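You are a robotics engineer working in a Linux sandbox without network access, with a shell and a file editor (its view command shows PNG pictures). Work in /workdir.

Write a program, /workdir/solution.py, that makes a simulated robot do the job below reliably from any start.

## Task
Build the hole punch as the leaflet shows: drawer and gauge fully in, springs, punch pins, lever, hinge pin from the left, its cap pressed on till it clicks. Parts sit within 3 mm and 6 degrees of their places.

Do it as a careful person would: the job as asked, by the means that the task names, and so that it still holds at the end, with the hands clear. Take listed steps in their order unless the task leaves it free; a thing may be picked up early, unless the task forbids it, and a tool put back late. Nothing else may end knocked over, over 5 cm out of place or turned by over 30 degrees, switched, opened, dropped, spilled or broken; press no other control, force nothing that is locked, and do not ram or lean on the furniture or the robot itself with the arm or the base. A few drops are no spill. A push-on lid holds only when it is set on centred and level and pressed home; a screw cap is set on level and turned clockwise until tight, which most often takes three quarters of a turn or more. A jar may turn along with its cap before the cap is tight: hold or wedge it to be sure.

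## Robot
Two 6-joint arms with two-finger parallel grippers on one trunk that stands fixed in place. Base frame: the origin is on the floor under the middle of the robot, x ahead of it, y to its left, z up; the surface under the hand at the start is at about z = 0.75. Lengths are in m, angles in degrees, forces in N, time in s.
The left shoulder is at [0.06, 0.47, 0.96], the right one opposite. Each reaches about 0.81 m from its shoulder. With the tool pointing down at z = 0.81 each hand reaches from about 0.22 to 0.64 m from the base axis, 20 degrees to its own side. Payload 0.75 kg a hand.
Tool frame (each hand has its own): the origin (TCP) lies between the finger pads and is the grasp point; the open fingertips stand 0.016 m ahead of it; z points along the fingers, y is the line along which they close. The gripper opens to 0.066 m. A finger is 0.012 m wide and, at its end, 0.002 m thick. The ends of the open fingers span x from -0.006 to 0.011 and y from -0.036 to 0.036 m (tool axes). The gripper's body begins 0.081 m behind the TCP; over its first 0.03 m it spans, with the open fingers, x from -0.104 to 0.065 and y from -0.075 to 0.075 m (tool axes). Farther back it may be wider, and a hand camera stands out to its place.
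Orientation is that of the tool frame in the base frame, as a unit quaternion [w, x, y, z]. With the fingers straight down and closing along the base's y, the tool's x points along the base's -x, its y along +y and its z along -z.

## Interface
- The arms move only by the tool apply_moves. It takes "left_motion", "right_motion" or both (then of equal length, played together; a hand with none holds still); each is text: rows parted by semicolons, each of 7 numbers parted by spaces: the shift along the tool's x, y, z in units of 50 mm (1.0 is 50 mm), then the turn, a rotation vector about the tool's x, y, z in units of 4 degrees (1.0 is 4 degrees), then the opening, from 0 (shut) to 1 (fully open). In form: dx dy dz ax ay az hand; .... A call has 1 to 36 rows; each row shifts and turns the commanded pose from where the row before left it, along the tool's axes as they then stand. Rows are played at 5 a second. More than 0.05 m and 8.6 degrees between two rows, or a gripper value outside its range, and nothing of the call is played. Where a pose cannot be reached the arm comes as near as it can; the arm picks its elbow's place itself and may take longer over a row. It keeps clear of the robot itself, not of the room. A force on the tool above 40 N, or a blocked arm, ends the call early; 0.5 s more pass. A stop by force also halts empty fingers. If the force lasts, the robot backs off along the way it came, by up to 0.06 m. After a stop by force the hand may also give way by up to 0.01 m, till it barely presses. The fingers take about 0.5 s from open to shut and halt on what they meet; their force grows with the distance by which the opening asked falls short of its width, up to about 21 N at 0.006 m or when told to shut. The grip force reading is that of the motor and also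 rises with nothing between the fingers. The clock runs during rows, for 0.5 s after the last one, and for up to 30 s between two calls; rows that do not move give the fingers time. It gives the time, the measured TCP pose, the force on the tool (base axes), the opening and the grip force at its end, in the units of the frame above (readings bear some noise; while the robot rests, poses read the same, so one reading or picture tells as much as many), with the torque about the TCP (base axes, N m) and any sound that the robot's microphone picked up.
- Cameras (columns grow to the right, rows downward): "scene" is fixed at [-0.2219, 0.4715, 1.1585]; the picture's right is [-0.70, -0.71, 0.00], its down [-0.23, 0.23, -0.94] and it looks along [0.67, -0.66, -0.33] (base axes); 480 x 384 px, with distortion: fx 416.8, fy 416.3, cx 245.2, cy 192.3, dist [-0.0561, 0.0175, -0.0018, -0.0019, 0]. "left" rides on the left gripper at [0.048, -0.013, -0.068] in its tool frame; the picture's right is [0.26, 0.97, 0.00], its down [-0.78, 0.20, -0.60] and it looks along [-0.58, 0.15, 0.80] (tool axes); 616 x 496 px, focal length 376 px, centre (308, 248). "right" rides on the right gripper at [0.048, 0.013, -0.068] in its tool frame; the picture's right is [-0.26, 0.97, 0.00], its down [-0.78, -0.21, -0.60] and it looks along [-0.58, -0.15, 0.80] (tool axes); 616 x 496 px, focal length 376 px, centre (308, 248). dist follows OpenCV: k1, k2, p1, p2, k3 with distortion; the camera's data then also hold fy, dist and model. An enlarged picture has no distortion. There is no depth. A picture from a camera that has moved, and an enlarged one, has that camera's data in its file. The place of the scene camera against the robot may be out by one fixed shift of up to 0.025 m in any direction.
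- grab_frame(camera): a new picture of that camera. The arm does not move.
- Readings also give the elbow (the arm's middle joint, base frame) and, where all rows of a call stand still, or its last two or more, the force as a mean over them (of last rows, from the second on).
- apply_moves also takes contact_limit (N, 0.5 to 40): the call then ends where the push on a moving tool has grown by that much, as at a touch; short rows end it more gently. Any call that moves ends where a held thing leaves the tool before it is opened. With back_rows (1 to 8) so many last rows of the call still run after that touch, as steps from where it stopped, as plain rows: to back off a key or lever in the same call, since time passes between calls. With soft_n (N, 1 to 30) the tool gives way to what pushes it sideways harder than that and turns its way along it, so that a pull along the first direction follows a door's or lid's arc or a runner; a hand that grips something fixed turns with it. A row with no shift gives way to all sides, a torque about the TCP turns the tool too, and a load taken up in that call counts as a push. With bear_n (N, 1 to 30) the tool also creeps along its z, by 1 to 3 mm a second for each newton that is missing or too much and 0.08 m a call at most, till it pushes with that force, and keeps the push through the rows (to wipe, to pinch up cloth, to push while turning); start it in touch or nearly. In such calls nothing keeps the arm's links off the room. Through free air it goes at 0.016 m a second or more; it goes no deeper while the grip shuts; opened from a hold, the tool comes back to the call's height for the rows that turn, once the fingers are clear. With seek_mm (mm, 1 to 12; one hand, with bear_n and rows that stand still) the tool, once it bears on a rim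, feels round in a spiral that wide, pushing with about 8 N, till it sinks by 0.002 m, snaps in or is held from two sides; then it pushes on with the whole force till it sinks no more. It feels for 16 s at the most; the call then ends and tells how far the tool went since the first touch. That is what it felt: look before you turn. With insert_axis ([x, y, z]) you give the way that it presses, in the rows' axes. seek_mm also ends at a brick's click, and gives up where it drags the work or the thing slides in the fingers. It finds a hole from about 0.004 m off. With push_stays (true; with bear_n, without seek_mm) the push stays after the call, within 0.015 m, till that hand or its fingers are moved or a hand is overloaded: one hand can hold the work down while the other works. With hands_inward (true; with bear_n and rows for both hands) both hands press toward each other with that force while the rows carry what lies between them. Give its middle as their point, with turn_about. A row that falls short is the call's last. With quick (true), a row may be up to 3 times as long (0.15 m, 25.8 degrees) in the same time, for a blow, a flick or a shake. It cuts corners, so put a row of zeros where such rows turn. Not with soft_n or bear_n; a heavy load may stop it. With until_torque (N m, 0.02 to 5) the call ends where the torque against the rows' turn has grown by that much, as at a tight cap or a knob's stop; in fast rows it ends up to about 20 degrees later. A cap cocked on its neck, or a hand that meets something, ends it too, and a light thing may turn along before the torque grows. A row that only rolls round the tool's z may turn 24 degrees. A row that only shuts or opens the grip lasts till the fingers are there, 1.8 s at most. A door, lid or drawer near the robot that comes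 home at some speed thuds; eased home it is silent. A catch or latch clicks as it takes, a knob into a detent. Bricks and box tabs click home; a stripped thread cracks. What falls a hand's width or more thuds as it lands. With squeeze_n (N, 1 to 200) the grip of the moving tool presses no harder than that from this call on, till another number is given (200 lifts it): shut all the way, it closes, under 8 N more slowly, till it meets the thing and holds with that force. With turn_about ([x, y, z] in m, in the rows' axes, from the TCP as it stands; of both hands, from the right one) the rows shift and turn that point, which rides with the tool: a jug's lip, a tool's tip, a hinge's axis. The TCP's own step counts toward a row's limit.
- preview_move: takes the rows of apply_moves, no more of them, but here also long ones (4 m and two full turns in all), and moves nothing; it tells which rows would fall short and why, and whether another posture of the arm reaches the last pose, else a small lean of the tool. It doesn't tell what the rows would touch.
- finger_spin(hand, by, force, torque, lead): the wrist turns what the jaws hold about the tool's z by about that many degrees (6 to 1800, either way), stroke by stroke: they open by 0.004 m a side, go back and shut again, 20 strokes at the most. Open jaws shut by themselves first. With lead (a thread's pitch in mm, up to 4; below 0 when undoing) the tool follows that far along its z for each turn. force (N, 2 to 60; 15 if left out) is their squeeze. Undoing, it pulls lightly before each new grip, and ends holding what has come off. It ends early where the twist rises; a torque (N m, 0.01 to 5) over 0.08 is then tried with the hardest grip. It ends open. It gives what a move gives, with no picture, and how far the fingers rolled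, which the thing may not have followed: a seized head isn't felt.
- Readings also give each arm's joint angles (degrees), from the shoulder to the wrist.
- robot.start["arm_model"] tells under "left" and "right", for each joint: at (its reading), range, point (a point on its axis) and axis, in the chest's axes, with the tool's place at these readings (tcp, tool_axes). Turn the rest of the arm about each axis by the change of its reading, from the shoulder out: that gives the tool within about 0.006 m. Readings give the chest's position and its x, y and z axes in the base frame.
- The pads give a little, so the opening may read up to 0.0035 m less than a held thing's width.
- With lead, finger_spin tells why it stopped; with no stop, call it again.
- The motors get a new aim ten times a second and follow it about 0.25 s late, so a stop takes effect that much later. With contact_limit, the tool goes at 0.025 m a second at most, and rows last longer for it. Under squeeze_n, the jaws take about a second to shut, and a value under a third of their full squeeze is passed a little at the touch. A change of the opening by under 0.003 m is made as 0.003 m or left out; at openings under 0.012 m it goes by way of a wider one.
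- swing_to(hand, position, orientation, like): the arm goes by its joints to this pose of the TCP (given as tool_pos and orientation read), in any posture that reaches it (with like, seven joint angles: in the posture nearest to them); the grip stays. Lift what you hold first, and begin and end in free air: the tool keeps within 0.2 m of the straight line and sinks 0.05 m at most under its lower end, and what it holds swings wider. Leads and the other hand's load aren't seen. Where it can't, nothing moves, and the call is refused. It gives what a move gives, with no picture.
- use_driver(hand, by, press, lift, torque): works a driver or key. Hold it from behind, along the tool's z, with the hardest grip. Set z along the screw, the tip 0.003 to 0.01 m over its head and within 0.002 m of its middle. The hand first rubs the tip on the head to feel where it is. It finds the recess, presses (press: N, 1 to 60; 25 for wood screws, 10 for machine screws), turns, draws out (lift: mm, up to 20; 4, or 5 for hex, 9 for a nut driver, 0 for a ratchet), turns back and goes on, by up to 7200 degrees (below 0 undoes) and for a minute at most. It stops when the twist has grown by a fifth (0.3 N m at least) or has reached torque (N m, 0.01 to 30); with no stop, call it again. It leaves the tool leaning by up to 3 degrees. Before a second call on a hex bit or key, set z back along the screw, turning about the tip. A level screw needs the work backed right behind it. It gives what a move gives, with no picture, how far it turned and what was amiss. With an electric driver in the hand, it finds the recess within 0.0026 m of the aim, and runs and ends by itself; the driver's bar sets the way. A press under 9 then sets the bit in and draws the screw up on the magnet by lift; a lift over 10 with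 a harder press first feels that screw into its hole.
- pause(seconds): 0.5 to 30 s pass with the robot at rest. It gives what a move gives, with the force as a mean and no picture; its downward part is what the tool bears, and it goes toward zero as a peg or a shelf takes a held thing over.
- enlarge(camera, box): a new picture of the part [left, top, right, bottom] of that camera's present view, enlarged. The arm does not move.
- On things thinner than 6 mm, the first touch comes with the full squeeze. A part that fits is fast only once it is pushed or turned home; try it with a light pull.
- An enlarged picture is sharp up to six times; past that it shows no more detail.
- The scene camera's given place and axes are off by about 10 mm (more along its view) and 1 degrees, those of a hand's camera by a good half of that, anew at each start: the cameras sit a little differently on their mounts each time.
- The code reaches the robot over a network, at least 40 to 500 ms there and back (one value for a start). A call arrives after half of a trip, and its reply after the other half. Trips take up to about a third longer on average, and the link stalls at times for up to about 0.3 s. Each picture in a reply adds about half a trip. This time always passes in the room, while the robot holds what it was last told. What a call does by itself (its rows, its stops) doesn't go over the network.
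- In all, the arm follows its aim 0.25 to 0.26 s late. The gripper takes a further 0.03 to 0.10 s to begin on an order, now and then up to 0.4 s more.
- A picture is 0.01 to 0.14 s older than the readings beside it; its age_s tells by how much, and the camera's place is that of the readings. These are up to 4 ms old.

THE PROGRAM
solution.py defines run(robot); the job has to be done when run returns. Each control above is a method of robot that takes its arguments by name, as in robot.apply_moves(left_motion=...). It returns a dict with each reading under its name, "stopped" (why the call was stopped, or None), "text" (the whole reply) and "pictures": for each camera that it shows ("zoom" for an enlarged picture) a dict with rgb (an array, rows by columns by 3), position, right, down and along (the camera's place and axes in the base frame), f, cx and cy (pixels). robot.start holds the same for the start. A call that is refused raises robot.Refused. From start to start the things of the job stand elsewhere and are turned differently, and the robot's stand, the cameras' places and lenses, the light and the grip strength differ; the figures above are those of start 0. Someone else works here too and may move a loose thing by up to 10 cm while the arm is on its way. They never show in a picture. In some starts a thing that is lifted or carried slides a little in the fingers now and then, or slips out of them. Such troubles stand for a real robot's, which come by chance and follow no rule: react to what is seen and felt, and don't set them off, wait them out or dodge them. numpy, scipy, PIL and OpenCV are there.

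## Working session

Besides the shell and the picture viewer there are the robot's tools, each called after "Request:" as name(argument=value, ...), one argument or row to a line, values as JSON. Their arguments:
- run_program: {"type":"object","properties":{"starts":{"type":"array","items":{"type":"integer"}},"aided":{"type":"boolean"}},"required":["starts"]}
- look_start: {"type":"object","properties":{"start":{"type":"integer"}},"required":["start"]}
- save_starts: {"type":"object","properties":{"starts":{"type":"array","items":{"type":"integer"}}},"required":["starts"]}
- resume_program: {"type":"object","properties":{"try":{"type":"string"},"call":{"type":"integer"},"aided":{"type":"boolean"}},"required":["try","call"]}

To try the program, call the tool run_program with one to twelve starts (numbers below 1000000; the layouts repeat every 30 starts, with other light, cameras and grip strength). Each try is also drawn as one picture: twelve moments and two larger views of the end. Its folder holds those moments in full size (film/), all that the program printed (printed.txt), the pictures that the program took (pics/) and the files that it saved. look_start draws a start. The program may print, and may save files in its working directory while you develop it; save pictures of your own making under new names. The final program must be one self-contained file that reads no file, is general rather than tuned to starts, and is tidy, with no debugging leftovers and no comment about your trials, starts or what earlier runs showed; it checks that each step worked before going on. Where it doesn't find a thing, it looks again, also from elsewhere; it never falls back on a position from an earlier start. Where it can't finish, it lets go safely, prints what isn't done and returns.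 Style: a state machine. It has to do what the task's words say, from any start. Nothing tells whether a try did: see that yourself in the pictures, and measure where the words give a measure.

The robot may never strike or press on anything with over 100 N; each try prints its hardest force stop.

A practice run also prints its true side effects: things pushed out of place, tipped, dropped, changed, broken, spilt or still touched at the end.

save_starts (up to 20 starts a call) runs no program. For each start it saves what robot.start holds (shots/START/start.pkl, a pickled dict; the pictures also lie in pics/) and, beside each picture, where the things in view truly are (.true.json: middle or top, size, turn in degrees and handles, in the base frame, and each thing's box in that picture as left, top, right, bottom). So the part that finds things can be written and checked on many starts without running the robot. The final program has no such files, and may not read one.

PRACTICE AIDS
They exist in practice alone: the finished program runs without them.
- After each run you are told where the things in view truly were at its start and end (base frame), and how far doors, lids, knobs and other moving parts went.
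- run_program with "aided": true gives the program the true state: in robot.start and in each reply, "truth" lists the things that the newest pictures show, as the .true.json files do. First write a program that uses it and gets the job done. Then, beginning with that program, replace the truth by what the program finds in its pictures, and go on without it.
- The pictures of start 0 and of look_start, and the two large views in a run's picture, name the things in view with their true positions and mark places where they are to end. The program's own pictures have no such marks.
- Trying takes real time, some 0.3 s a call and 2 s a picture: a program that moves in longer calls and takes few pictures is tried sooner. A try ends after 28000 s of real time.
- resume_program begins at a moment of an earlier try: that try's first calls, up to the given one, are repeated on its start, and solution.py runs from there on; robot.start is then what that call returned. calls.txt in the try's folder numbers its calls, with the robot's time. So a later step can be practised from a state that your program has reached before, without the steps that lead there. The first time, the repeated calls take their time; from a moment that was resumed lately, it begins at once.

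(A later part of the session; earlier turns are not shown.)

```bash
cd /workdir; ls; wc -l src/*; cat mk.sh
```

```text
an10.py
an11.py
an12.py
an13.py
an14.py
an15.py
an16.py
an2.py
an3.py
an4.py
an5.py
an6.py
an7.py
an8.py
an9.py
ba0.py
base.pkl
cams0.pkl
cams6.pkl
dev.py
e1.py
e10.py
e11.py
e12.py
e13.py
e14.py
e15.py
e16.py
e17.py
e18.py
e19.py
e2.py
e20.py
e21.py
e3.py
e4.py
e5.py
e6.py
e7.py
e8.py
e9.py
ed.py
f1.py
f10.py
f2.py
f3.py
f4.py
f5.py
f6.py
f7.py
f8.py
f9.py
fit1.pkl
fit2.pkl
fit3.pkl
fit4.pkl
g1.py
h1.py
h1a.txt
h1b.txt
h2.py
h3.py
h3a.txt
h3b.txt
h4.py
h5.py
h6.py
lever.pkl
lib0.py
lib1.py
lint.py
looks.py
mk.sh
mont.py
o.sh
p1.py
p2.py
p3.py
p4.py
p4a.txt
p4a2.txt
p4b.txt
p5.py
p5a.txt
p6.py
p7.py
p8.py
p8a.txt
p8b.txt
p9.py
pics
pm.py
pm2.py
q1.py
r1.py
r2.py
r3.py
r4.py
r5.py
r6.py
refit.py
res.sh
runs
s1.py
s2.py
s3.py
shots
show.py
solution.py
src
src_036
src_038
src_039
src_old
start0
t1.py
t2.py
t_a.py
t_job.py
t_survey.py
tab.py
tab.txt
tab2.py
v1.py
v2.py
v3.py
v4.py
v5.py
v6.py
views.py
x1.py
x2.py
x3.py
x4.py
z_debug.py
   125 src/a_geometry.py
   156 src/b_shape.py
   229 src/c_models.py
   265 src/d_vision.py
    68 src/e_kinematics.py
    99 src/f_belief.py
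   171 src/g_arm.py
   234 src/h_scene.py
   163 src/i_routes.py
   175 src/j_finder.py
   119 src/k_plans.py
   417 src/l_handling.py
   224 src/m_job.py
  2445 total
#!/bin/bash
cd /workdir; if [ -z "$1" ]; then cat src/[a-y]_*.py | grep -v "#DBG" > solution.py; else cat src/[a-y]_*.py "$@" > solution.py; fi; python3 -c "exec(open('/workdir/solution.py').read())"
```

```bash
cd /workdir; cat src/l_handling.py
```

```text
# ---------------------------------------------------------------- taking parts and putting them down

def checked(reason):
    if reason:
        raise Trouble(f"the robot stopped: {reason}")


class Handler:
    """Looks at single parts, takes them and lets them go."""

    def __init__(self, scene, router):
        self.scene, self.belief, self.mover, self.router = scene, scene.belief, scene.mover, router
        self.plans = {}

    def inspect(self, hand, name, wide=True):
        """Looks at a part, whole and enlarged. Gives the enlarged view."""
        if wide:
            self.scene.look(hand, [name])
        view = self.scene.look(hand, [name], self.scene.showing(name))
        view.clear = view.fits[name].taken and view.fits[name].support > 0.47
        return view

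    def examine(self, name):
        """Measures a part on the base, from better viewpoints if need be. Gives whether it was seen."""
        belief, seat, points = self.belief, SEATS[name], self.scene.showing(name)
        way, middle = belief.world("base")[:3, :3] @ seat.way, points.mean(0)
        hands = sorted(self.scene.free_hands(), key=lambda hand: np.linalg.norm(belief.world(hand)[:3, 3] - middle))
        belief.loosen(name, spread(1.5, 3, pose(apply(inverse(belief.world(name)), middle))))
        views = [self.inspect(hand, name) for hand in hands if self.scene.faces(hand, points)]
        for hand in hands:
            along, sights = way @ belief.world(name)[:3, :3], [middle - view.camera[:3, 3] for view in views if view.clear]
            if len(sights) >= (1 if seat.push else 2) and along @ belief.doubt(name, "base")[:3, :3] @ along < (0.45 * MM) ** 2:
                break
            if other(hand) in hands:
                self.router.park(other(hand))
            if self.router.watch(hand, points, way, [belief.world(other(hand))], [name], None if seat.push else next(iter(sights), None)):
                views.append(self.inspect(hand, name))
        return (seat.kind is SPRING and self._has_tipped(name, views)) or any(view.clear for view in views)

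    def _has_tipped(self, name, views):
        """A spring can lie aslant on the rim of its cup, which one view alone may not show."""
        foot = self.belief.world("base") @ SEATS[name].short(0.003)
        tips = [turn(Z * yaw * DEG) @ turn(X * tip * DEG) for tip in (25, 50) for yaw in range(0, 360, 45)]
        doubt = spread(2, 10, pose(SPRING.centre))
        return self.scene.prefers(views, name, [foot @ pose(rotation=tip) for tip in tips], doubt)

    def _confirm(self, hand, name, wide):
        view = self.inspect(hand, name, wide)
        if not view.clear:
            self.scene.forget(name)
            raise Trouble(f"the {name} is not where it was")
        return view

    def pick(self, name, plan):
        hand, belief, arm, kind = plan.hand, self.belief, self.scene.arms[plan.hand], SEATS[name].kind

        def grasp(height=0.0):
            return moved(belief.world(name) @ plan.pick_spin @ plan.hold, Z * height)

        wide_open = min(FULL_GAP, plan.opening + 0.03)
        roomy = self.scene.clearance(hand, grasp(0.018), wide_open) > 0.004
        self.router.travel(hand, grasp(HOVER), wide_open if roomy else plan.opening)
        belief.loosen(name, lying_doubt(belief.world(name), 1, 1.5))
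        view = self._confirm(hand, name, True)
        if kind.end_for_end is not None:
            turned = belief.world(name) @ kind.end_for_end
            if self.scene.prefers([view], name, [turned], lying_doubt(turned, 1.5, 2)):
                raise Trouble(f"the {name} lies the other way round")
        checked(self.mover.glide(hand, grasp(0.018)))
        self._confirm(hand, name, False)
        checked(self.mover.glide(hand, grasp(0.014), opening=plan.opening))
        checked(self.mover.glide(hand, grasp(), 0.15))
        checked(self.mover.settle(hand, grasp(), 1.5))
        checked(self.mover.set_opening(hand, plan.grip.width - 0.003, 6))
        checked(self.mover.set_opening(hand, 0))
        if not -0.0045 < arm.gap - plan.grip.width < 0.003:
            self.mover.set_opening(hand, plan.opening, 3)
            self.scene.forget(name)
            raise Trouble(f"the fingers did not get the {name}")
        self._take_along(name, plan)
        checked(self.mover.glide(hand, moved(belief.world(hand), Z * 0.028), 0.15))
        self.inspect(hand, name, wide=False)
        if self.has_dropped(hand):
            raise Trouble(f"the {name} did not come along")

    def _take_along(self, name, plan):
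        """The fingers have centred and squared the part; it now rides with the hand."""
        belief, unspin = self.belief, lever_of(inverse(plan.pick_spin))
        local = inverse(belief.world(plan.hand)) @ belief.world(name) @ plan.pick_spin
        point = apply(local, plan.grip.point)
        local = moved(turned_about(local, point, turn_onto(local[:3, :3] @ plan.grip.closing, Y)), -Y * point[1])
        doubt = unspin @ belief.doubt(name, plan.hand) @ unspin.T
        belief.put(name, plan.hand, local, doubt + spread([0.5, 0.3, 0.4], [1, 1.5, 1], inverse(local) @ pose(Grip.PINCH)))
        self.plans[name] = plan

    def has_dropped(self, hand):
        name = self.scene.held_by(hand)
        return name is not None and self.scene.arms[hand].gap < max(self.plans[name].grip.width - 0.0045, 0.002)

    def let_go(self, name, parent):
        """Opens a little and lifts the hand clear."""
        plan = self.plans[name]
        self.belief.attach(name, parent)
        self.belief.loosen(name, spread(0.7, 1.5))
        self.mover.set_opening(plan.hand, plan.release, 5)
        self.mover.glide(plan.hand, moved(self.belief.world(plan.hand), Z * 0.03), 0.15)

    def put_down(self, name, spot):
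        plan = self.plans[name]

        def tool(height):
            return moved(spot, Z * height) @ plan.place_spin @ inverse(self.belief.local[name])

        self.router.travel(plan.hand, tool(0.025))
        self.inspect(plan.hand, name)
        checked(self.mover.glide(plan.hand, tool(0.001), 0.15, free=False))
        self.let_go(name, None)
        self.belief.put(name, None, spot, lying_doubt(spot, 3, 4, 0.5, 1))


# ---------------------------------------------------------------- fitting, pushing and pressing

class Guide:
    """Moves a hand along the way into a part's seat; point is what has to be in line, in the part's frame."""

    def __init__(self, handler, name, plan, point):
        self.handler, self.scene, self.belief, self.mover = handler, handler.scene, handler.belief, handler.mover
        self.name, self.seat, self.plan, self.hand, self.point = name, SEATS[name], plan, plan.hand, point
        self.arm = self.scene.arms[plan.hand]
        self.sideways = np.array([X, np.cross(self.seat.way, X)])

    def held(self):
        """The part's pose in the tool's frame."""
        return inverse(self.plan.place_spin @ self.plan.hold)

    def tool(self, short, offset=(0, 0)):
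        """The tool's pose that has the part so far short of its seat."""
        return self.belief.world("base") @ moved(self.seat.short(short), np.dot(offset, self.sideways)) @ inverse(self.held())

    def error(self):
        """How far the tool has the part short of its seat, and how far to the side of its way."""
        part = inverse(self.belief.world("base")) @ self.belief.world(self.hand) @ self.held()
        away = apply(part, self.point) - apply(self.seat.pose, self.point)
        return -away @ self.seat.way, self.sideways @ away

    def may_have_nudged(self, shift_mm):
        self.belief.loosen("base", lying_doubt(self.belief.world("base"), shift_mm, 0.75 * shift_mm, 0.01, 0.01))

    def slide_to(self, short, pace=0.1, free=False):
        checked(self.mover.glide(self.hand, self.tool(short), pace, free=free))
        self.may_have_nudged(0.7)

    def back_out(self, short):
        """Draws straight back to that distance, if the hand is on the way in."""
        along, aside = self.error()
        if along < short and np.linalg.norm(aside) < 0.03:
            way = self.belief.world("base")[:3, :3] @ self.seat.way
            self.mover.glide(self.hand, moved(self.belief.world(self.hand), way * (along - short)), 0.2, free=False)


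class Fitting(Guide):
    """Leads a held part into its seat while the other hand's camera watches."""

    def __init__(self, handler, name):
        super().__init__(handler, name, handler.plans[name], SEATS[name].tip)
        self.start = self.seat.mouths[0] + STAND_OFF
        self.watcher, self.base, self.guided = None, None, False
        self.stray = np.zeros(2)

    def held(self):
        return self.belief.local[self.name] @ inverse(self.plan.place_spin)

    def threshold(self):
        """The point of the part that is at the first opening, or its tip as long as that is outside."""
        return self.point - self.seat.way @ self.seat.pose[:3, :3] * max(0, self.seat.mouths[0] - self.error()[0])

    def focus(self, place, point, length=0.02):
        """Some points of the part round one point of it, were the part at that place."""
        points = self.scene.shapes[self.name].feelers
        points = points[np.abs((points - point) @ self.seat.pose[:3, :3].T @ self.seat.way) < length]
        points = points[np.abs(points - point)[:, 0] < 0.03]
        return apply(place, points[::len(points) // 30 + 1])

    def look(self, wide=False):
        """Measures part and base with the watching camera and the own one."""
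        if self.handler.has_dropped(self.hand):
            raise Trouble(f"the {self.name} has left the fingers")
        scene, views = self.scene, []
        for hand in filter(None, (self.watcher, self.hand)):
            blind = hand == self.hand and self.seat.kind is HINGE_PIN
            if wide or blind:
                views.append(scene.look(hand, [self.name]))
            if not blind:
                views.append(scene.look(hand, [self.name], self.focus(self.belief.world(self.name), self.threshold()), 0.024))
        if any(view.fits[self.name].count > 40 and not view.fits[self.name].taken for view in views):
            self.reconcile(views)
        for name in ("base", self.name):
            fits = [view.fits[name] for view in views if view.fits[name].count > 60]
            if fits and not any(fit.taken for fit in fits):
                raise Trouble(f"the {name} is not as it should be")
        if self.base is not None and size_of(difference(self.base, self.belief.world("base")))[0] > 7:
            raise Trouble(f"the {self.name} pushes the base along")
        self.note_guided()

    def reconcile(self, views):
        """One camera can misjudge the part's distance, so that the other misses it. Both together tell."""
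        place = self.belief.world(self.name)
        sight = unit(place[:3, 3] - views[-1].camera[:3, 3])
        places = [moved(place, sight * distance * MM) for distance in (-5, -2.5, 0, 2.5, 5)]
        self.scene.prefers(views, self.name, places, spread(1.5, 3, inverse(self.belief.local[self.name]) @ pose(Grip.PINCH)))

    def note_guided(self):
        """Where the part runs through its opening, it is in line."""
        if not self.guided or self.error()[0] > self.seat.mouths[0] - 0.002:
            return
        point, place, base = self.threshold(), self.belief.world(self.name), self.belief.world("base")
        away = apply(inverse(base) @ place, point) - apply(self.seat.pose, point)
        if np.linalg.norm(self.sideways @ away) > 0.0035:
            raise Trouble(f"the {self.name} has missed its opening")
        errors = spread(0.4 + 50 * np.abs(self.seat.way), 50, pose(point, (inverse(place) @ base)[:3, :3]))
        self.belief.assume(self.name, "base", moved(place, -base[:3, :3] @ (self.sideways @ away @ self.sideways)), errors)

    def check_base(self, hand):
        fit = self.scene.look(hand).fits["base"]
        if fit.count > 60 and not fit.taken:
            raise Trouble("the base is not where it was")

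    def approach(self):
        """Brings the part over the base, posts the watching camera and lowers the part before its seat."""
        router, watcher = self.handler.router, other(self.hand)
        height = max(0.02, 0.09 - apply(self.seat.short(self.start), self.point)[2])
        router.travel(self.hand, router.above(self.hand, self.tool(self.start), height))
        self.check_base(self.hand)
        base, before = self.belief.world("base"), self.seat.mouths[0] + 0.004
        poses = [self.tool(short) for short in (before, self.start, self.seat.let_go)]
        points = np.vstack([self.focus(base @ moved(self.seat.short(before), 0.004 * side), self.point, 0.01)
                            for side in (*self.sideways, *-self.sideways)])[::3]
        sight = points.mean(0) - (poses[0] @ self.belief.local[f"{self.hand} camera"])[:3, 3]
        if router.watch(watcher, points, base[:3, :3] @ self.seat.way, poses, [self.name], sight):
            self.watcher = watcher
            self.check_base(watcher)
        router.travel(self.hand, self.tool(self.start))
        self.belief.loosen(self.name, spread([0.5, 0.1, 0.5], [0.2, 1.5, 0.2], inverse(self.belief.local[self.name]) @ pose(Grip.PINCH)))
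        self.look(wide=True)
        self.base = self.belief.world("base")

    def line_up(self, short):
        for stage in np.arange(self.error()[0] - 0.018, short + 0.015, -0.025):
            self.slide_to(stage)
            self.look()
        for _ in range(3):
            self.slide_to(short, free=short > self.seat.mouths[0])
            self.look()
            along, aside = self.error()
            if np.linalg.norm(aside) < 1.8 * MM and abs(along - short) < 2.5 * MM:
                return
        if np.linalg.norm(aside) > 6 * MM or abs(along - short) > 6 * MM:
            raise Trouble(f"the {self.name} does not come into line")

    def peck(self, back, goal, offset):
        """Draws back to one distance from the seat and goes straight on to another."""
        shorts = [*np.linspace(self.error()[0], back, 3)[1:], back, *np.linspace(back, goal, int(abs(back - goal) / 0.0016) + 2)[1:]]
        path = self.belief.joints_for(self.hand, np.array([self.tool(short, offset) for short in shorts]))
        checked(self.mover.play({self.hand: self.arm.sliding_aims(path)[0]}))

    def run_up(self, back, near, spot):
        """Friction makes a stroke stray. Strokes that end just before the opening show by how much."""
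        for _ in range(4):
            self.peck(back, near, spot - self.stray)
            short, aside = self.error()
            self.stray += 0.6 * np.clip(aside - spot, -4 * MM, 4 * MM)
            if np.linalg.norm(aside - spot) < 0.8 * MM or short < near - 0.004:
                return

    def go_on(self, goal):
        """Carries a stroke on, with the joints still leaning on their friction."""
        short, aside = self.error()
        shorts = [*np.linspace(short, goal, 5), goal, goal, goal]
        path = self.belief.joints_for(self.hand, np.array([self.tool(short, aside) for short in shorts]))
        checked(self.mover.play({self.hand: self.arm.aim + path[1:] - path[0]}))
        self.may_have_nudged(0.3)

    def pass_mouth(self, mouth):
        """Tries a hole, in a widening spiral, until the part is seen to have gone in."""
        back = min([mouth + 0.006] + [earlier - 0.003 for earlier in self.seat.mouths if earlier > mouth])
        goal = max(mouth - 0.0045, self.seat.let_go)
        inside = (mouth + goal) / 2
        for count in range(14):
            spot = 0.65 * MM * np.sqrt(count) * np.array([np.cos(2.4 * count), np.sin(2.4 * count)])
            if self.error()[0] > back + 0.003 or (count and not self.guided):
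                self.line_up(back)
            if self.guided:
                self.peck(min(back, self.error()[0] + 0.003 * (count > 0)), goal, spot)
                self.may_have_nudged(0.3)
            else:
                self.run_up(back, mouth + 0.002, spot)
                self.go_on(goal)
            if inside - 0.0005 < self.error()[0] < mouth - 0.001:
                self.go_on(self.error()[0] - 0.003)
            self.look()
            if self.error()[0] < inside:
                self.guided = self.seat.push is not None
                self.note_guided()
                return
        raise Trouble(f"the {self.name} does not go in")

    def feel_rim(self):
        """A touch beside a shallow opening tells how deep the part hangs in the fingers."""
        mouth, belief = self.seat.mouths[0], self.belief
        closing = self.sideways @ (inverse(belief.world("base")) @ belief.world(self.hand))[:3, 1]
        inward = -np.sign(closing @ self.sideways @ self.seat.pose[:3, 3]) or 1
        self.run_up(mouth + 0.007, mouth + 0.003, 0.004 * inward * closing)
        self.go_on(mouth - 0.0035)
        self.look()
        short, aside = self.error()
        if np.linalg.norm(aside) > 0.0023:
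            place = belief.world(self.name)
            sight = np.r_[unit(apply(inverse(place), belief.world(f"{self.hand} camera")[:3, 3]) - self.point), 0, 0, 0]
            belief.loosen(self.name, np.outer(sight, sight) * (2 * MM) ** 2)
            belief.assume(self.name, "base", moved(place, self.seat.way * (short - mouth)), spread([50, 50, 0.25], 50))
        self.line_up(mouth + 0.005)

    def lead_in(self):
        """Takes the part through each opening on its way, and on to where it can be let go."""
        if self.seat.kind is SPRING:
            self.feel_rim()
        for mouth in self.seat.mouths:
            self.pass_mouth(mouth)
        for beyond in (0, 0.001, 0.002):
            if self.error()[0] > self.seat.let_go + 0.0012:
                self.slide_to(self.seat.let_go - beyond)
                self.look()
        if self.error()[0] > self.seat.let_go + 0.004:
            raise Trouble(f"the {self.name} sticks")

    def withdraw(self):
        if self.scene.held_by(self.hand) == self.name and not self.handler.has_dropped(self.hand):
            self.back_out(self.start)


class Pushing(Guide):
    """Pushes a part along its way with the shut fingertips."""

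    def __init__(self, handler, name, plan):
        super().__init__(handler, name, plan, plan.grip.point)
        self.force, self.drift = 0.0, np.zeros(2)

    def come_behind(self):
        start = self.seat.misfit(self.belief.local[self.name], self.point)[0] + STAND_OFF
        self.handler.router.travel(self.hand, self.tool(start), 0.0)
        self.look()
        checked(self.mover.settle(self.hand, self.tool(start - 0.006), 1.5, Grip.NAIL))

    def look(self):
        fit = self.scene.look(self.hand).fits["base"]
        if fit.count > 60 and not fit.taken:
            raise Trouble("the base is not where it was")

    def note_part(self):
        """The part has gone along with the fingertips."""
        spin = pose(rotation=self.seat.spin_of(self.belief.local[self.name]))
        place = self.seat.short(max(self.error()[0], 0)) @ spin
        self.belief.put(self.name, "base", place, spread(0.3 + 1.2 * np.abs(self.seat.way), 0.5, pose(rotation=place[:3, :3].T)))

    def push_home(self, beyond):
        """Pushes in stages, as long as the base stays put, and leans on at the end as if to go beyond."""
        self.come_behind()
        base = self.belief.world("base")
        for short in (*np.arange(self.error()[0] - 0.035, 0.008, -0.03), -beyond):
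            self.slide_to(short, 0.15)
            self.note_part()
            self.look()
            if size_of(difference(base, self.belief.world("base")))[0] > 6:
                break
        self.note_part()

    def aims_toward(self, force):
        """Aims that keep the fingertips in line and raise their push to so many newtons."""
        short, aside = self.error()
        self.drift = np.clip(self.drift + 0.6 * (aside - np.clip(aside, -MM, MM)), -6 * MM, 6 * MM) * (force > 0)
        tool = self.tool(short, -self.drift)
        joints = self.belief.joints_for(self.hand, tool)
        way = tool[:3, :3].T @ self.belief.world("base")[:3, :3] @ self.seat.way
        lead = (lever_of(pose(-Grip.NAIL)) @ joint_twists(joints))[:3].T @ way / STIFFNESS
        goal = self.arm.resting_aim(joints) + lead * force
        rows = 3 + int(abs(force - self.force) / 3)
        self.force = force
        return np.vstack([np.linspace(self.arm.aim, goal, rows + 1)[1:], goal, goal, goal, goal - lead * min(force, 1.5)])

    def feel_give(self):
        """Under load the hand is not where the motors have it; its camera tells where it is."""
        self.belief.loosen(self.hand, spread(1.2, 0.4))
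        self.may_have_nudged(0.5)
        self.look()

    def withdraw(self):
        self.back_out(self.error()[0] + STAND_OFF)


def squeeze(mover, sides):
    """Lets two hands push toward each other, harder step by step, until it clicks. Gives whether they held out till then."""
    def push(force):
        checked(mover.play({side.hand: side.aims_toward(force) for side in sides}))

    try:
        for force in np.arange(2, 25, 2):
            push(force)
            for side in [] if mover.clicked else sides:
                side.feel_give()
            if mover.clicked or min(np.linalg.norm(side.arm.force) for side in sides) > 32:
                break
            if any(np.linalg.norm(side.error()[1]) > 0.005 for side in sides):
                return False
    finally:
        push(0)
    return True
```

```bash
cd /workdir; cat src/h_scene.py src/m_job.py
```

```text
# ---------------------------------------------------------------- the things on the board, and looking at them

def other(hand):
    return HANDS[hand == "left"]


def lying_doubt(place, shift_mm, yaw_deg, lift_mm=0.3, tip_deg=0.4):
    """Covariance of the pose of a thing that rests on something level."""
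    return spread([shift_mm, shift_mm, lift_mm], [tip_deg, tip_deg, yaw_deg], pose(rotation=place[:3, :3].T))


class Scene:
    """The things whose places are known, the room they take, and the pictures that keep them up to date."""
    MODEL_ERROR, SIZE_ERROR = spread(0.12, 0.12), 0.25 * MM

    def __init__(self, robot):
        self.robot, self.belief = robot, Belief()
        self.mover = Mover(robot, self.belief)
        self.arms = self.mover.arms
        self.shapes, self.lost_at = {None: BOARD}, collections.defaultdict(list)
        self.lenses = {hand: View(robot.start["pictures"][hand]) for hand in HANDS}
        stand = inverse(pose([0.37, -0.04, 0.762]))
        self.belief.put("stand", None, stand, spread([70, 100, 6], [0.3, 0.3, 4], inverse(stand)))
        for hand, arm in self.arms.items():
            self.belief.put_arm(hand, arm.shoulder, arm.joints, arm.mount)

    def enter(self, name, shape, place, covariance):
        self.shapes[name] = shape
        self.belief.put(name, None, place, covariance)

    def forget(self, name):
        if self.shapes.pop(name, None):
            self.lost_at[name].append(self.belief.world(name)[:3, 3])

    def swap(self, a, b):
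        """Lets two parts that are alike change names."""
        for table in (self.belief.local, self.belief.parent, self.belief.slot):
            table[a], table[b] = table[b], table[a]

    def held_by(self, hand):
        return next((name for name in self.shapes if name and self.belief.parent[name] == hand), None)

    def hand_shape(self, hand, gap=None):
        return make_fingers(round((self.arms[hand].gap if gap is None else gap) / MM), True)

    def free_hands(self):
        return [hand for hand in HANDS if not self.held_by(hand)]

    def showing(self, name):
        """Some points on a part where it is not inside another thing."""
        points = apply(self.belief.world(name), self.shapes[name].feelers)
        outside = np.all([shape.distance(apply(inverse(place), points)) > 0.5 * MM for shape, place in self.things([None, name])], 0)
        if self.belief.parent[name] == "base":
            local = apply(inverse(self.belief.world("base")), points)
            outside &= np.abs(local[:, 1]) > 0.057 if SEATS[name].push else True
        points = points[outside] if outside.any() else points
        return points[::len(points) // 60 + 1]

    def faces(self, hand, points):
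        """Whether a hand's camera has the points in its picture, and near enough."""
        local = apply(inverse(self.belief.world(f"{hand} camera")), points.mean(0))
        return 0.03 < local[2] < 0.4 and self.lenses[hand].within(self.lenses[hand].project(local))

    def things(self, but=()):
        return [(shape, self.belief.world(name)) for name, shape in self.shapes.items() if name not in but]

    def furniture(self):
        """The leaflet's stand, the table and the platform that the robot stands on."""
        return [(LEAFLET, np.eye(4)), (TABLE, np.eye(4)), (PLATFORM, self.belief.world("stand"))]

    def picture(self, hand, points=None, margin=0.012):
        """A picture from a hand's camera; enlarged on the points, if there are any."""
        camera, arm = f"{hand} camera", self.arms[hand]
        if points is None:
            picture = self.mover.listen(self.robot.grab_frame(camera=hand))["pictures"][hand]
        else:
            picture = self.mover.listen(self.robot.enlarge(camera=hand, box=self._box(hand, points, margin)))["pictures"]["zoom"]
        arm.read_camera(picture)
        self.belief.read_joints(hand, arm.joints)
        view = View(picture, self.belief.world(camera))
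        view.hand, view.wide = hand, points is None
        return view

    def _box(self, hand, points, margin):
        lens = self.lenses[hand]
        local = apply(inverse(self.belief.world(f"{hand} camera")), np.atleast_2d(points))
        pixels, full = lens.project(local), lens.size
        need = np.ptp(pixels, axis=0) + 2 * margin * lens.f / max(local[:, 2].min(), 0.05)
        size = full * np.clip((need / full).max(), 1 / 5, 0.98)
        corner = np.clip((pixels.min(0) + pixels.max(0) - size) / 2, 0, full - size)
        return [int(round(number)) for number in np.r_[corner, corner + size]]

    def shows(self, hand, cameras, points):
        """How well each camera pose shows each point, past the open fingers."""
        view = self.lenses[hand]
        view.camera, view.hands = self.belief.local[f"{hand} camera"], [(make_fingers(66), np.eye(4), 0)]
        free = cv2.erode(1 - Evidence.cover(view), np.ones((41, 41), np.uint8), borderValue=0)
        local = np.einsum("kni,kij->knj", points - cameras[:, None, :3, 3], cameras[:, :3, :3])
        column, row = np.moveaxis(np.clip(view.project(local), 0, view.size - 1).astype(int), -1, 0)
        return free[row, column] * np.clip((0.5 - np.linalg.norm(local, axis=2)) / 0.2, 0, 1)

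    def stage(self, view):
        """Gives a new view the present poses of its camera and of the hands."""
        view.camera = self.belief.world(f"{view.hand} camera")
        view.hands = []
        for hand in HANDS:
            gap = self.arms[hand].gap + 0.002 * (self.held_by(hand) is not None)
            view.hands.append((make_fingers(round(gap / MM, 1), hand != view.hand), self.belief.world(hand), 0.7 * MM))

    def screen(self, view, but):
        view.screens = view.hands + [(shape, place, 0.0) for shape, place in self.things(but)]

    def _surprise(self, view, name):
        """Which pose may be much farther off than thought, by how much, and where to start looking for it."""
        place = self.belief.world(name)
        if name is None:
            return view.hand, spread(4, 1.2), []
        if self.belief.parent[name] in HANDS:
            pinch = inverse(self.belief.local[name]) @ pose(Grip.PINCH)
            step = 8 * DEG if view.wide else np.clip(0.005 / np.linalg.norm(SEATS[name].tip - pinch[:3, 3]), 2 * DEG, 8 * DEG)
            swings = [place @ pinch @ pose(rotation=turn(Y * k * step)) @ inverse(pinch) for k in (1, -1, 2, -2, 3, -3, 4, -4)]
            return name, spread([3, 0.4, 3], [0.7, 8, 0.7], pinch), swings
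        if self.belief.parent[name] == "base":
            middle = pose(apply(inverse(place), self.showing(name).mean(0)))
            return name, spread(3.5, 6, middle), [moved(place, 0.006 * way) for way in (X, -X, Y, -Y, Z)]
        shifts = [moved(place, 0.008 * np.array([np.cos(angle), np.sin(angle), 0])) for angle in np.arange(6) * 60 * DEG]
        return name, lying_doubt(place, 5, 5, *((0.01, 0.01) if name == "base" else (1.5, 4))), shifts

    def _model_error(self, view, name):
        """A part's size is known too roughly to tell its distance well."""
        if name not in SEATS:
            return self.MODEL_ERROR
        shape = self.shapes[name]
        sight = np.r_[apply(inverse(self.belief.world(name)), view.camera[:3, 3]) - shape.middle, 0, 0, 0]
        return self.MODEL_ERROR + np.outer(sight, sight) * (self.SIZE_ERROR / min(2 * shape.radius, 0.04)) ** 2

    def measure(self, view, name):
        """Fits a thing in a new view and, if enough of its edges are there, takes that into the belief."""
        belief, camera = self.belief, f"{view.hand} camera"
        self.stage(view)
        self.screen(view, [name])
        sights, guess = [(view, self.shapes[name])], belief.world(name)
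        error = self._model_error(view, name)
        prior = belief.doubt(name, camera) + error
        fit = fit_shape(sights, guess, prior)
        if fit.support < 0.8 and fit.count > 25 and (name or view.wide):
            link, looser, starts = self._surprise(view, name)
            belief.loosen(link, looser)
            wide_prior = belief.doubt(name, camera) + error
            rival = fit_shape(sights, guess, wide_prior)
            for start in starts if max(fit.support, rival.support) < 0.62 and fit.count > 80 else []:
                rival = max(rival, fit_shape(sights, guess, wide_prior, start, wide_prior / 4), key=lambda it: it.support * (it.count > 60))
            if rival.support > max(fit.support + 0.07 + 12 / fit.count, 0.5) and rival.count > 0.7 * fit.count:
                fit, prior = rival, wide_prior
            else:
                belief.loosen(link, -looser)
        fit.taken = fit.support > 0.4 and fit.count > 15
        if fit.taken:
            belief.correct(name, camera, fit.pose, fit.covariance, prior)
            self.stage(view)
        return fit

    def prefers(self, views, name, places, doubt):
        """Takes one of some other poses for a part if the views together speak clearly for it."""
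        for view in views:
            self.screen(view, [name])
        sights, parent = [(view, self.shapes[name]) for view in views], self.belief.parent[name]
        old = fit_shape(sights, self.belief.world(name), spread(1.5, 2, pose(self.shapes[name].middle)))
        new = max((fit_shape(sights, place, doubt) for place in places), key=lambda fit: fit.support * (fit.count > 0.6 * old.count))
        if new.support < max(old.support + 0.05, 0.43):
            return False
        self.belief.put(name, parent, inverse(self.belief.world(parent)) @ new.pose, new.covariance + spread(0.7, 1.5))
        return True

    def look(self, hand, names=(), points=None, margin=0.012):
        """Takes a picture and measures the board, the punch's base and the named things in it."""
        view = self.picture(hand, points, margin)
        view.fits = {name: self.measure(view, name) for name in dict.fromkeys((None, "base", *names)) if name in self.shapes}
        return view

    def find_board(self, hand):
        """Searches a picture for the board with the base on it."""
        view, camera = self.picture(hand), f"{hand} camera"
        self.stage(view)
        view.screens = view.hands
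        shape = Shape().add(BOARD).add(BASE).finish(1.0)
        core = Shape().box((-75, 75), (-85, 85), (0, 1)).add(BASE).finish(1.0)
        prior = self.belief.doubt(None, camera) + self.MODEL_ERROR
        region = [(-span, span) for span in np.minimum(2.5 * np.sqrt(np.diag(prior)[:2]), 0.2)]
        starts = search([Evidence(view, [], 4)], core, [np.eye(4)], np.arange(-15, 16, 5), region, 4 * MM, 5)
        fits = [fit_shape([(view, core)], np.eye(4), prior, start, spread(6, 3)) for _, start in starts]
        fit = max(fits, key=lambda fit: fit.support * min(fit.count, 300))
        fit = fit_shape([(view, shape)], np.eye(4), prior, fit.pose, fit.covariance * 9)
        if fit.support < 0.35 or fit.count < 100:
            return False
        self.belief.correct(None, camera, fit.pose, fit.covariance, prior)
        if "base" not in self.shapes:
            self.enter("base", BASE, np.eye(4), lying_doubt(np.eye(4), 1.5, 1.0, 0.1, 0.05))
        return True

    def find_fingers(self, hand):
        """Finds how the camera sits on its hand, from the fingers at several openings."""
        sights = []
        for opening in (0.02, 0.04, FULL_GAP):
            self.mover.set_opening(hand, opening)
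            sights.append((self.picture(hand), make_fingers(round(self.arms[hand].gap / MM, 1))))
        camera = f"{hand} camera"
        for view, _ in sights:
            view.camera = self.belief.world(camera)
        guess, prior = self.belief.world(hand), self.belief.doubt(hand, camera) + spread(0.1, 0.1)
        fit = fit_fingers(sights, guess, prior)
        if fit.support > 0.5:
            self.belief.correct(hand, camera, fit.pose, fit.covariance, prior)
        return fit.support > 0.5

    def clearance(self, hand, tool, gap=None, load=None, but=(), within=0.03):
        """Least distance of a hand, and of a load given as shape and pose in the tool, from everything else."""
        bodies = [(self.hand_shape(hand, gap), tool)] + ([(load[0], tool @ load[1])] if load else [])
        things = self.things((*but, self.held_by(hand) or "")) + self.furniture()
        gaps = [shape.gap_to(body, inverse(place) @ where, within) for shape, place in things for body, where in bodies]
        return min(gaps)

    def arm_clearance(self, hand, joints, other_joints=None):
        """Least distance from the other arm, were this one to stand at these joint angles."""
        other_joints = self.arms[other(hand)].joints if other_joints is None else other_joints
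        limbs = []
        for name, angles in ((hand, joints), (other(hand), other_joints)):
            elbow, wrist, tool = chain(angles)
            limbs.append(apply(self.arms[name].shoulder, np.vstack([np.linspace(elbow, wrist, 7), apply(tool, [[0, 0, -0.15]])])))
        links = np.linalg.norm(limbs[0][:, None] - limbs[1], axis=2).min() - 0.11
        relative = inverse(self.belief.tool_at(hand, joints)) @ self.belief.tool_at(other(hand), other_joints)
        return min(links, self.hand_shape(hand).gap_to(self.hand_shape(other(hand)), relative, 0.05))


# ---------------------------------------------------------------- the job

TWINS = {"left spring": "right spring", "left pin": "right pin"}
SURVEYS = {"right": (RIGHT_SIDE, ("hinge pin", "cap", "drawer", "right pin", "left pin")),
           "left": (LEFT_SIDE, ("lever", "gauge", "right spring", "left spring"))}
MOST_SETBACKS = 8


class Job:
    """The state machine. Each state is a method that does one step and gives the name of the next state.

    survey -> choose -> locate | relay | set_down -> choose
                     -> pick -> insert -> check -> push | press -> check -> choose ... -> finish
    Any trouble leads to recover, and too much of it to give_up.
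    """

    def __init__(self, robot):
        self.scene = Scene(robot)
        self.belief, self.mover = self.scene.belief, self.scene.mover
        self.router, self.planner = Router(self.scene), Planner(self.scene)
        self.finder, self.handler = Finder(self.scene, self.router), Handler(self.scene, self.router)
        self.state, self.name, self.plan = "survey", None, None
        self.done, self.guides = set(), []
        self.setbacks, self.pushes = collections.Counter(), collections.Counter()
        self.surveyed = self.reviewed = False

    def run(self):
        while self.state != "end":
            self.step()
        missing = [name for name in SEATS if name not in self.done]
        print("Not done: " + ", ".join(missing) if missing else "The hole punch is built.")

    def step(self):
        try:
            self.state = getattr(self, self.state)()
        except (Trouble, self.scene.robot.Refused, np.linalg.LinAlgError) as trouble:
            print(f"Trouble in {self.state}: {trouble}")
            self.state = {"give_up": "finish", "finish": "end"}.get(self.state, "recover")

    def load(self):
        return self.scene.held_by("left") or self.scene.held_by("right")

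    def survey(self):
        """Finds how the cameras sit, and where the board and the parts are."""
        for hand in HANDS:
            self.mover.anchor(hand)
        for hand in HANDS:
            self.router.park(hand)
        for hand, (region, names) in SURVEYS.items():
            self.finder.calibrate(hand)
            views = self.finder.survey(region)
            for name in names:
                if name not in self.scene.shapes and not self.finder.find(name, SEATS[name].kind, views, region):
                    views = self.finder.survey(region, 2, views, 0)
                    self.finder.find(name, SEATS[name].kind, views, region)
            self.router.park(hand)
        self.surveyed = True
        return "choose"

    def choose(self):
        """Takes up the first step of the leaflet that is not done, and decides how to go about it."""
        if len(self.done) == len(SEATS) and not self.reviewed:
            self.done, self.reviewed = self.done - {"drawer", "gauge"}, True
        self.name = name = next((name for name in SEATS if name not in self.done), None)
        if name is None:
            return "finish"
        if name in self.scene.shapes and self.belief.parent[name] == "base":
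            return "check"
        if self.load():
            return "insert" if self.load() == name else "set_down"
        if name not in self.scene.shapes:
            return "locate"
        twin = TWINS.get(name, "")
        if twin in self.scene.shapes and self.belief.parent[twin] is None and self.belief.world(twin)[1, 3] > self.belief.world(name)[1, 3]:
            self.scene.swap(name, twin)
        self.plan = next(iter(self.planner.to_seat(name, self.belief.world(name))), None)
        return "pick" if self.plan else "relay"

    def locate(self):
        self.finder.find_again(self.name, SEATS[self.name].kind)
        return "choose"

    def relay(self):
        """Lays the part down where, and how, a hand can take it to its seat."""
        found = self.planner.stopover(self.name)
        if found is None:
            self.scene.forget(self.name)
            raise Trouble(f"there is no way to take the {self.name}")
        spot, self.plan = found
        self.handler.pick(self.name, self.plan)
        self.handler.put_down(self.name, spot)
        return "choose"

    def set_down(self):
        name = self.load()
        self.handler.put_down(name, self.planner.resting_spot(name, self.handler.plans[name]))
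        return "choose"

    def pick(self):
        self.handler.pick(self.name, self.plan)
        return "insert"

    def insert(self):
        fitting = Fitting(self.handler, self.name)
        self.guides = [fitting]
        fitting.approach()
        if self.name == "cap":
            self.hang_cap(fitting)
        else:
            fitting.lead_in()
        self.handler.let_go(self.name, "base")
        return "check"

    def hang_cap(self, fitting):
        """Slips the cap on the hinge pin, which the other hand keeps from sliding out."""
        self.mover.clicked, self.pushes["cap"], fitting.watcher = False, 0, None
        backing = self.pushing("hinge pin", [other(fitting.hand)])
        backing.push_home(0.003)
        fitting.lead_in()
        backing.look()
        if backing.error()[0] > 0.003:
            backing.note_part()
            raise Trouble("the cap has pushed the hinge pin out")

    def pushing(self, name, hands=HANDS):
        plan = self.planner.to_push(name, hands)
        if plan is None:
            raise Trouble(f"there is no way to push the {name}")
        self.guides.append(Pushing(self.handler, name, plan))
        return self.guides[-1]

    def check(self):
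        """Looks at the part on the base and tells what is still to do with it."""
        name, seat = self.name, SEATS[self.name]
        self.guides = []
        if not self.handler.examine(name):
            self.belief.put(name, "base", seat.pose, spread(1, 2))
            if not self.handler.examine(name):
                self.scene.forget(name)
                raise Trouble(f"the {name} is not on the base")
        short, aside, tilt = seat.misfit(self.belief.local[name], seat.mark)
        in_line = aside < 0.01 and tilt < 20 if seat.push else aside < 0.003 and tilt < 6
        if in_line and -0.004 < short < seat.slack and (name != "cap" or self.cap_is_fast()):
            self.done.add(name)
            return "choose"
        if in_line and seat.push and short < seat.mouths[-1] - 0.002:
            return "set_down" if self.load() else "press" if name == "cap" else "push"
        self.belief.attach(name, None)
        raise Trouble(f"the {name} sits wrongly")

    def push(self):
        self.pushes[self.name] += 1
        if self.pushes[self.name] > 4:
            raise Trouble(f"the {self.name} does not go home")
        pushing = self.pushing(self.name)
        pushing.push_home(0.001 + 0.004 * self.pushes[self.name])
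        pushing.withdraw()
        return "check"

    def press(self):
        """Presses the cap on against the hinge pin's head."""
        sides = [self.pushing("hinge pin", ["left"]), self.pushing("cap", ["right"])]
        for side in sides:
            side.push_home(0.001)
        had_clicked, self.mover.clicked = self.mover.clicked, False
        self.pushes["cap"] += squeeze(self.mover, sides)
        self.mover.clicked = self.mover.clicked or had_clicked
        for side in reversed(sides):
            side.note_part()
            side.withdraw()
        if not self.cap_is_fast():
            raise Trouble("the cap has not clicked")
        return "check"

    def cap_is_fast(self):
        """A click can go unheard; three presses harder than any push fit needs stand in for it."""
        return self.mover.clicked or self.pushes["cap"] >= 3

    def clear_away(self):
        """Backs the hands out of the work, notes what they have dropped and parks the empty ones."""
        guides, self.guides = self.guides, []
        for guide in guides:
            guide.withdraw()
        for hand in HANDS:
            name = self.scene.held_by(hand)
            if self.handler.has_dropped(hand):
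                self.belief.attach(name, "base")
                short, aside, _ = SEATS[name].misfit(self.belief.local[name], SEATS[name].tip)
                if short > SEATS[name].mouths[0] + 0.02 or aside > 0.005:
                    self.scene.forget(name)
            self.router.lift(hand)
        for hand in self.scene.free_hands():
            self.router.park(hand)

    def recover(self):
        """Takes stock after trouble. Every other time the part is laid down and taken afresh."""
        self.setbacks[self.name] += 1
        if self.setbacks[self.name] > MOST_SETBACKS:
            return "give_up"
        if not self.surveyed:
            return "survey"
        if self.guides:
            self.done -= set(SEATS[self.name].rests_on)
        self.clear_away()
        self.finder.confirm_base()
        return "set_down" if self.load() and self.setbacks[self.name] % 2 == 0 else "choose"

    def give_up(self):
        self.clear_away()
        if self.load():
            self.set_down()
        return "finish"

    def finish(self):
        for hand in HANDS:
            if self.scene.held_by(hand):
                self.handler.let_go(self.scene.held_by(hand), None)
            self.router.lift(hand)
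            self.router.park(hand)
        return "end"


def run(robot):
    Job(robot).run()
```

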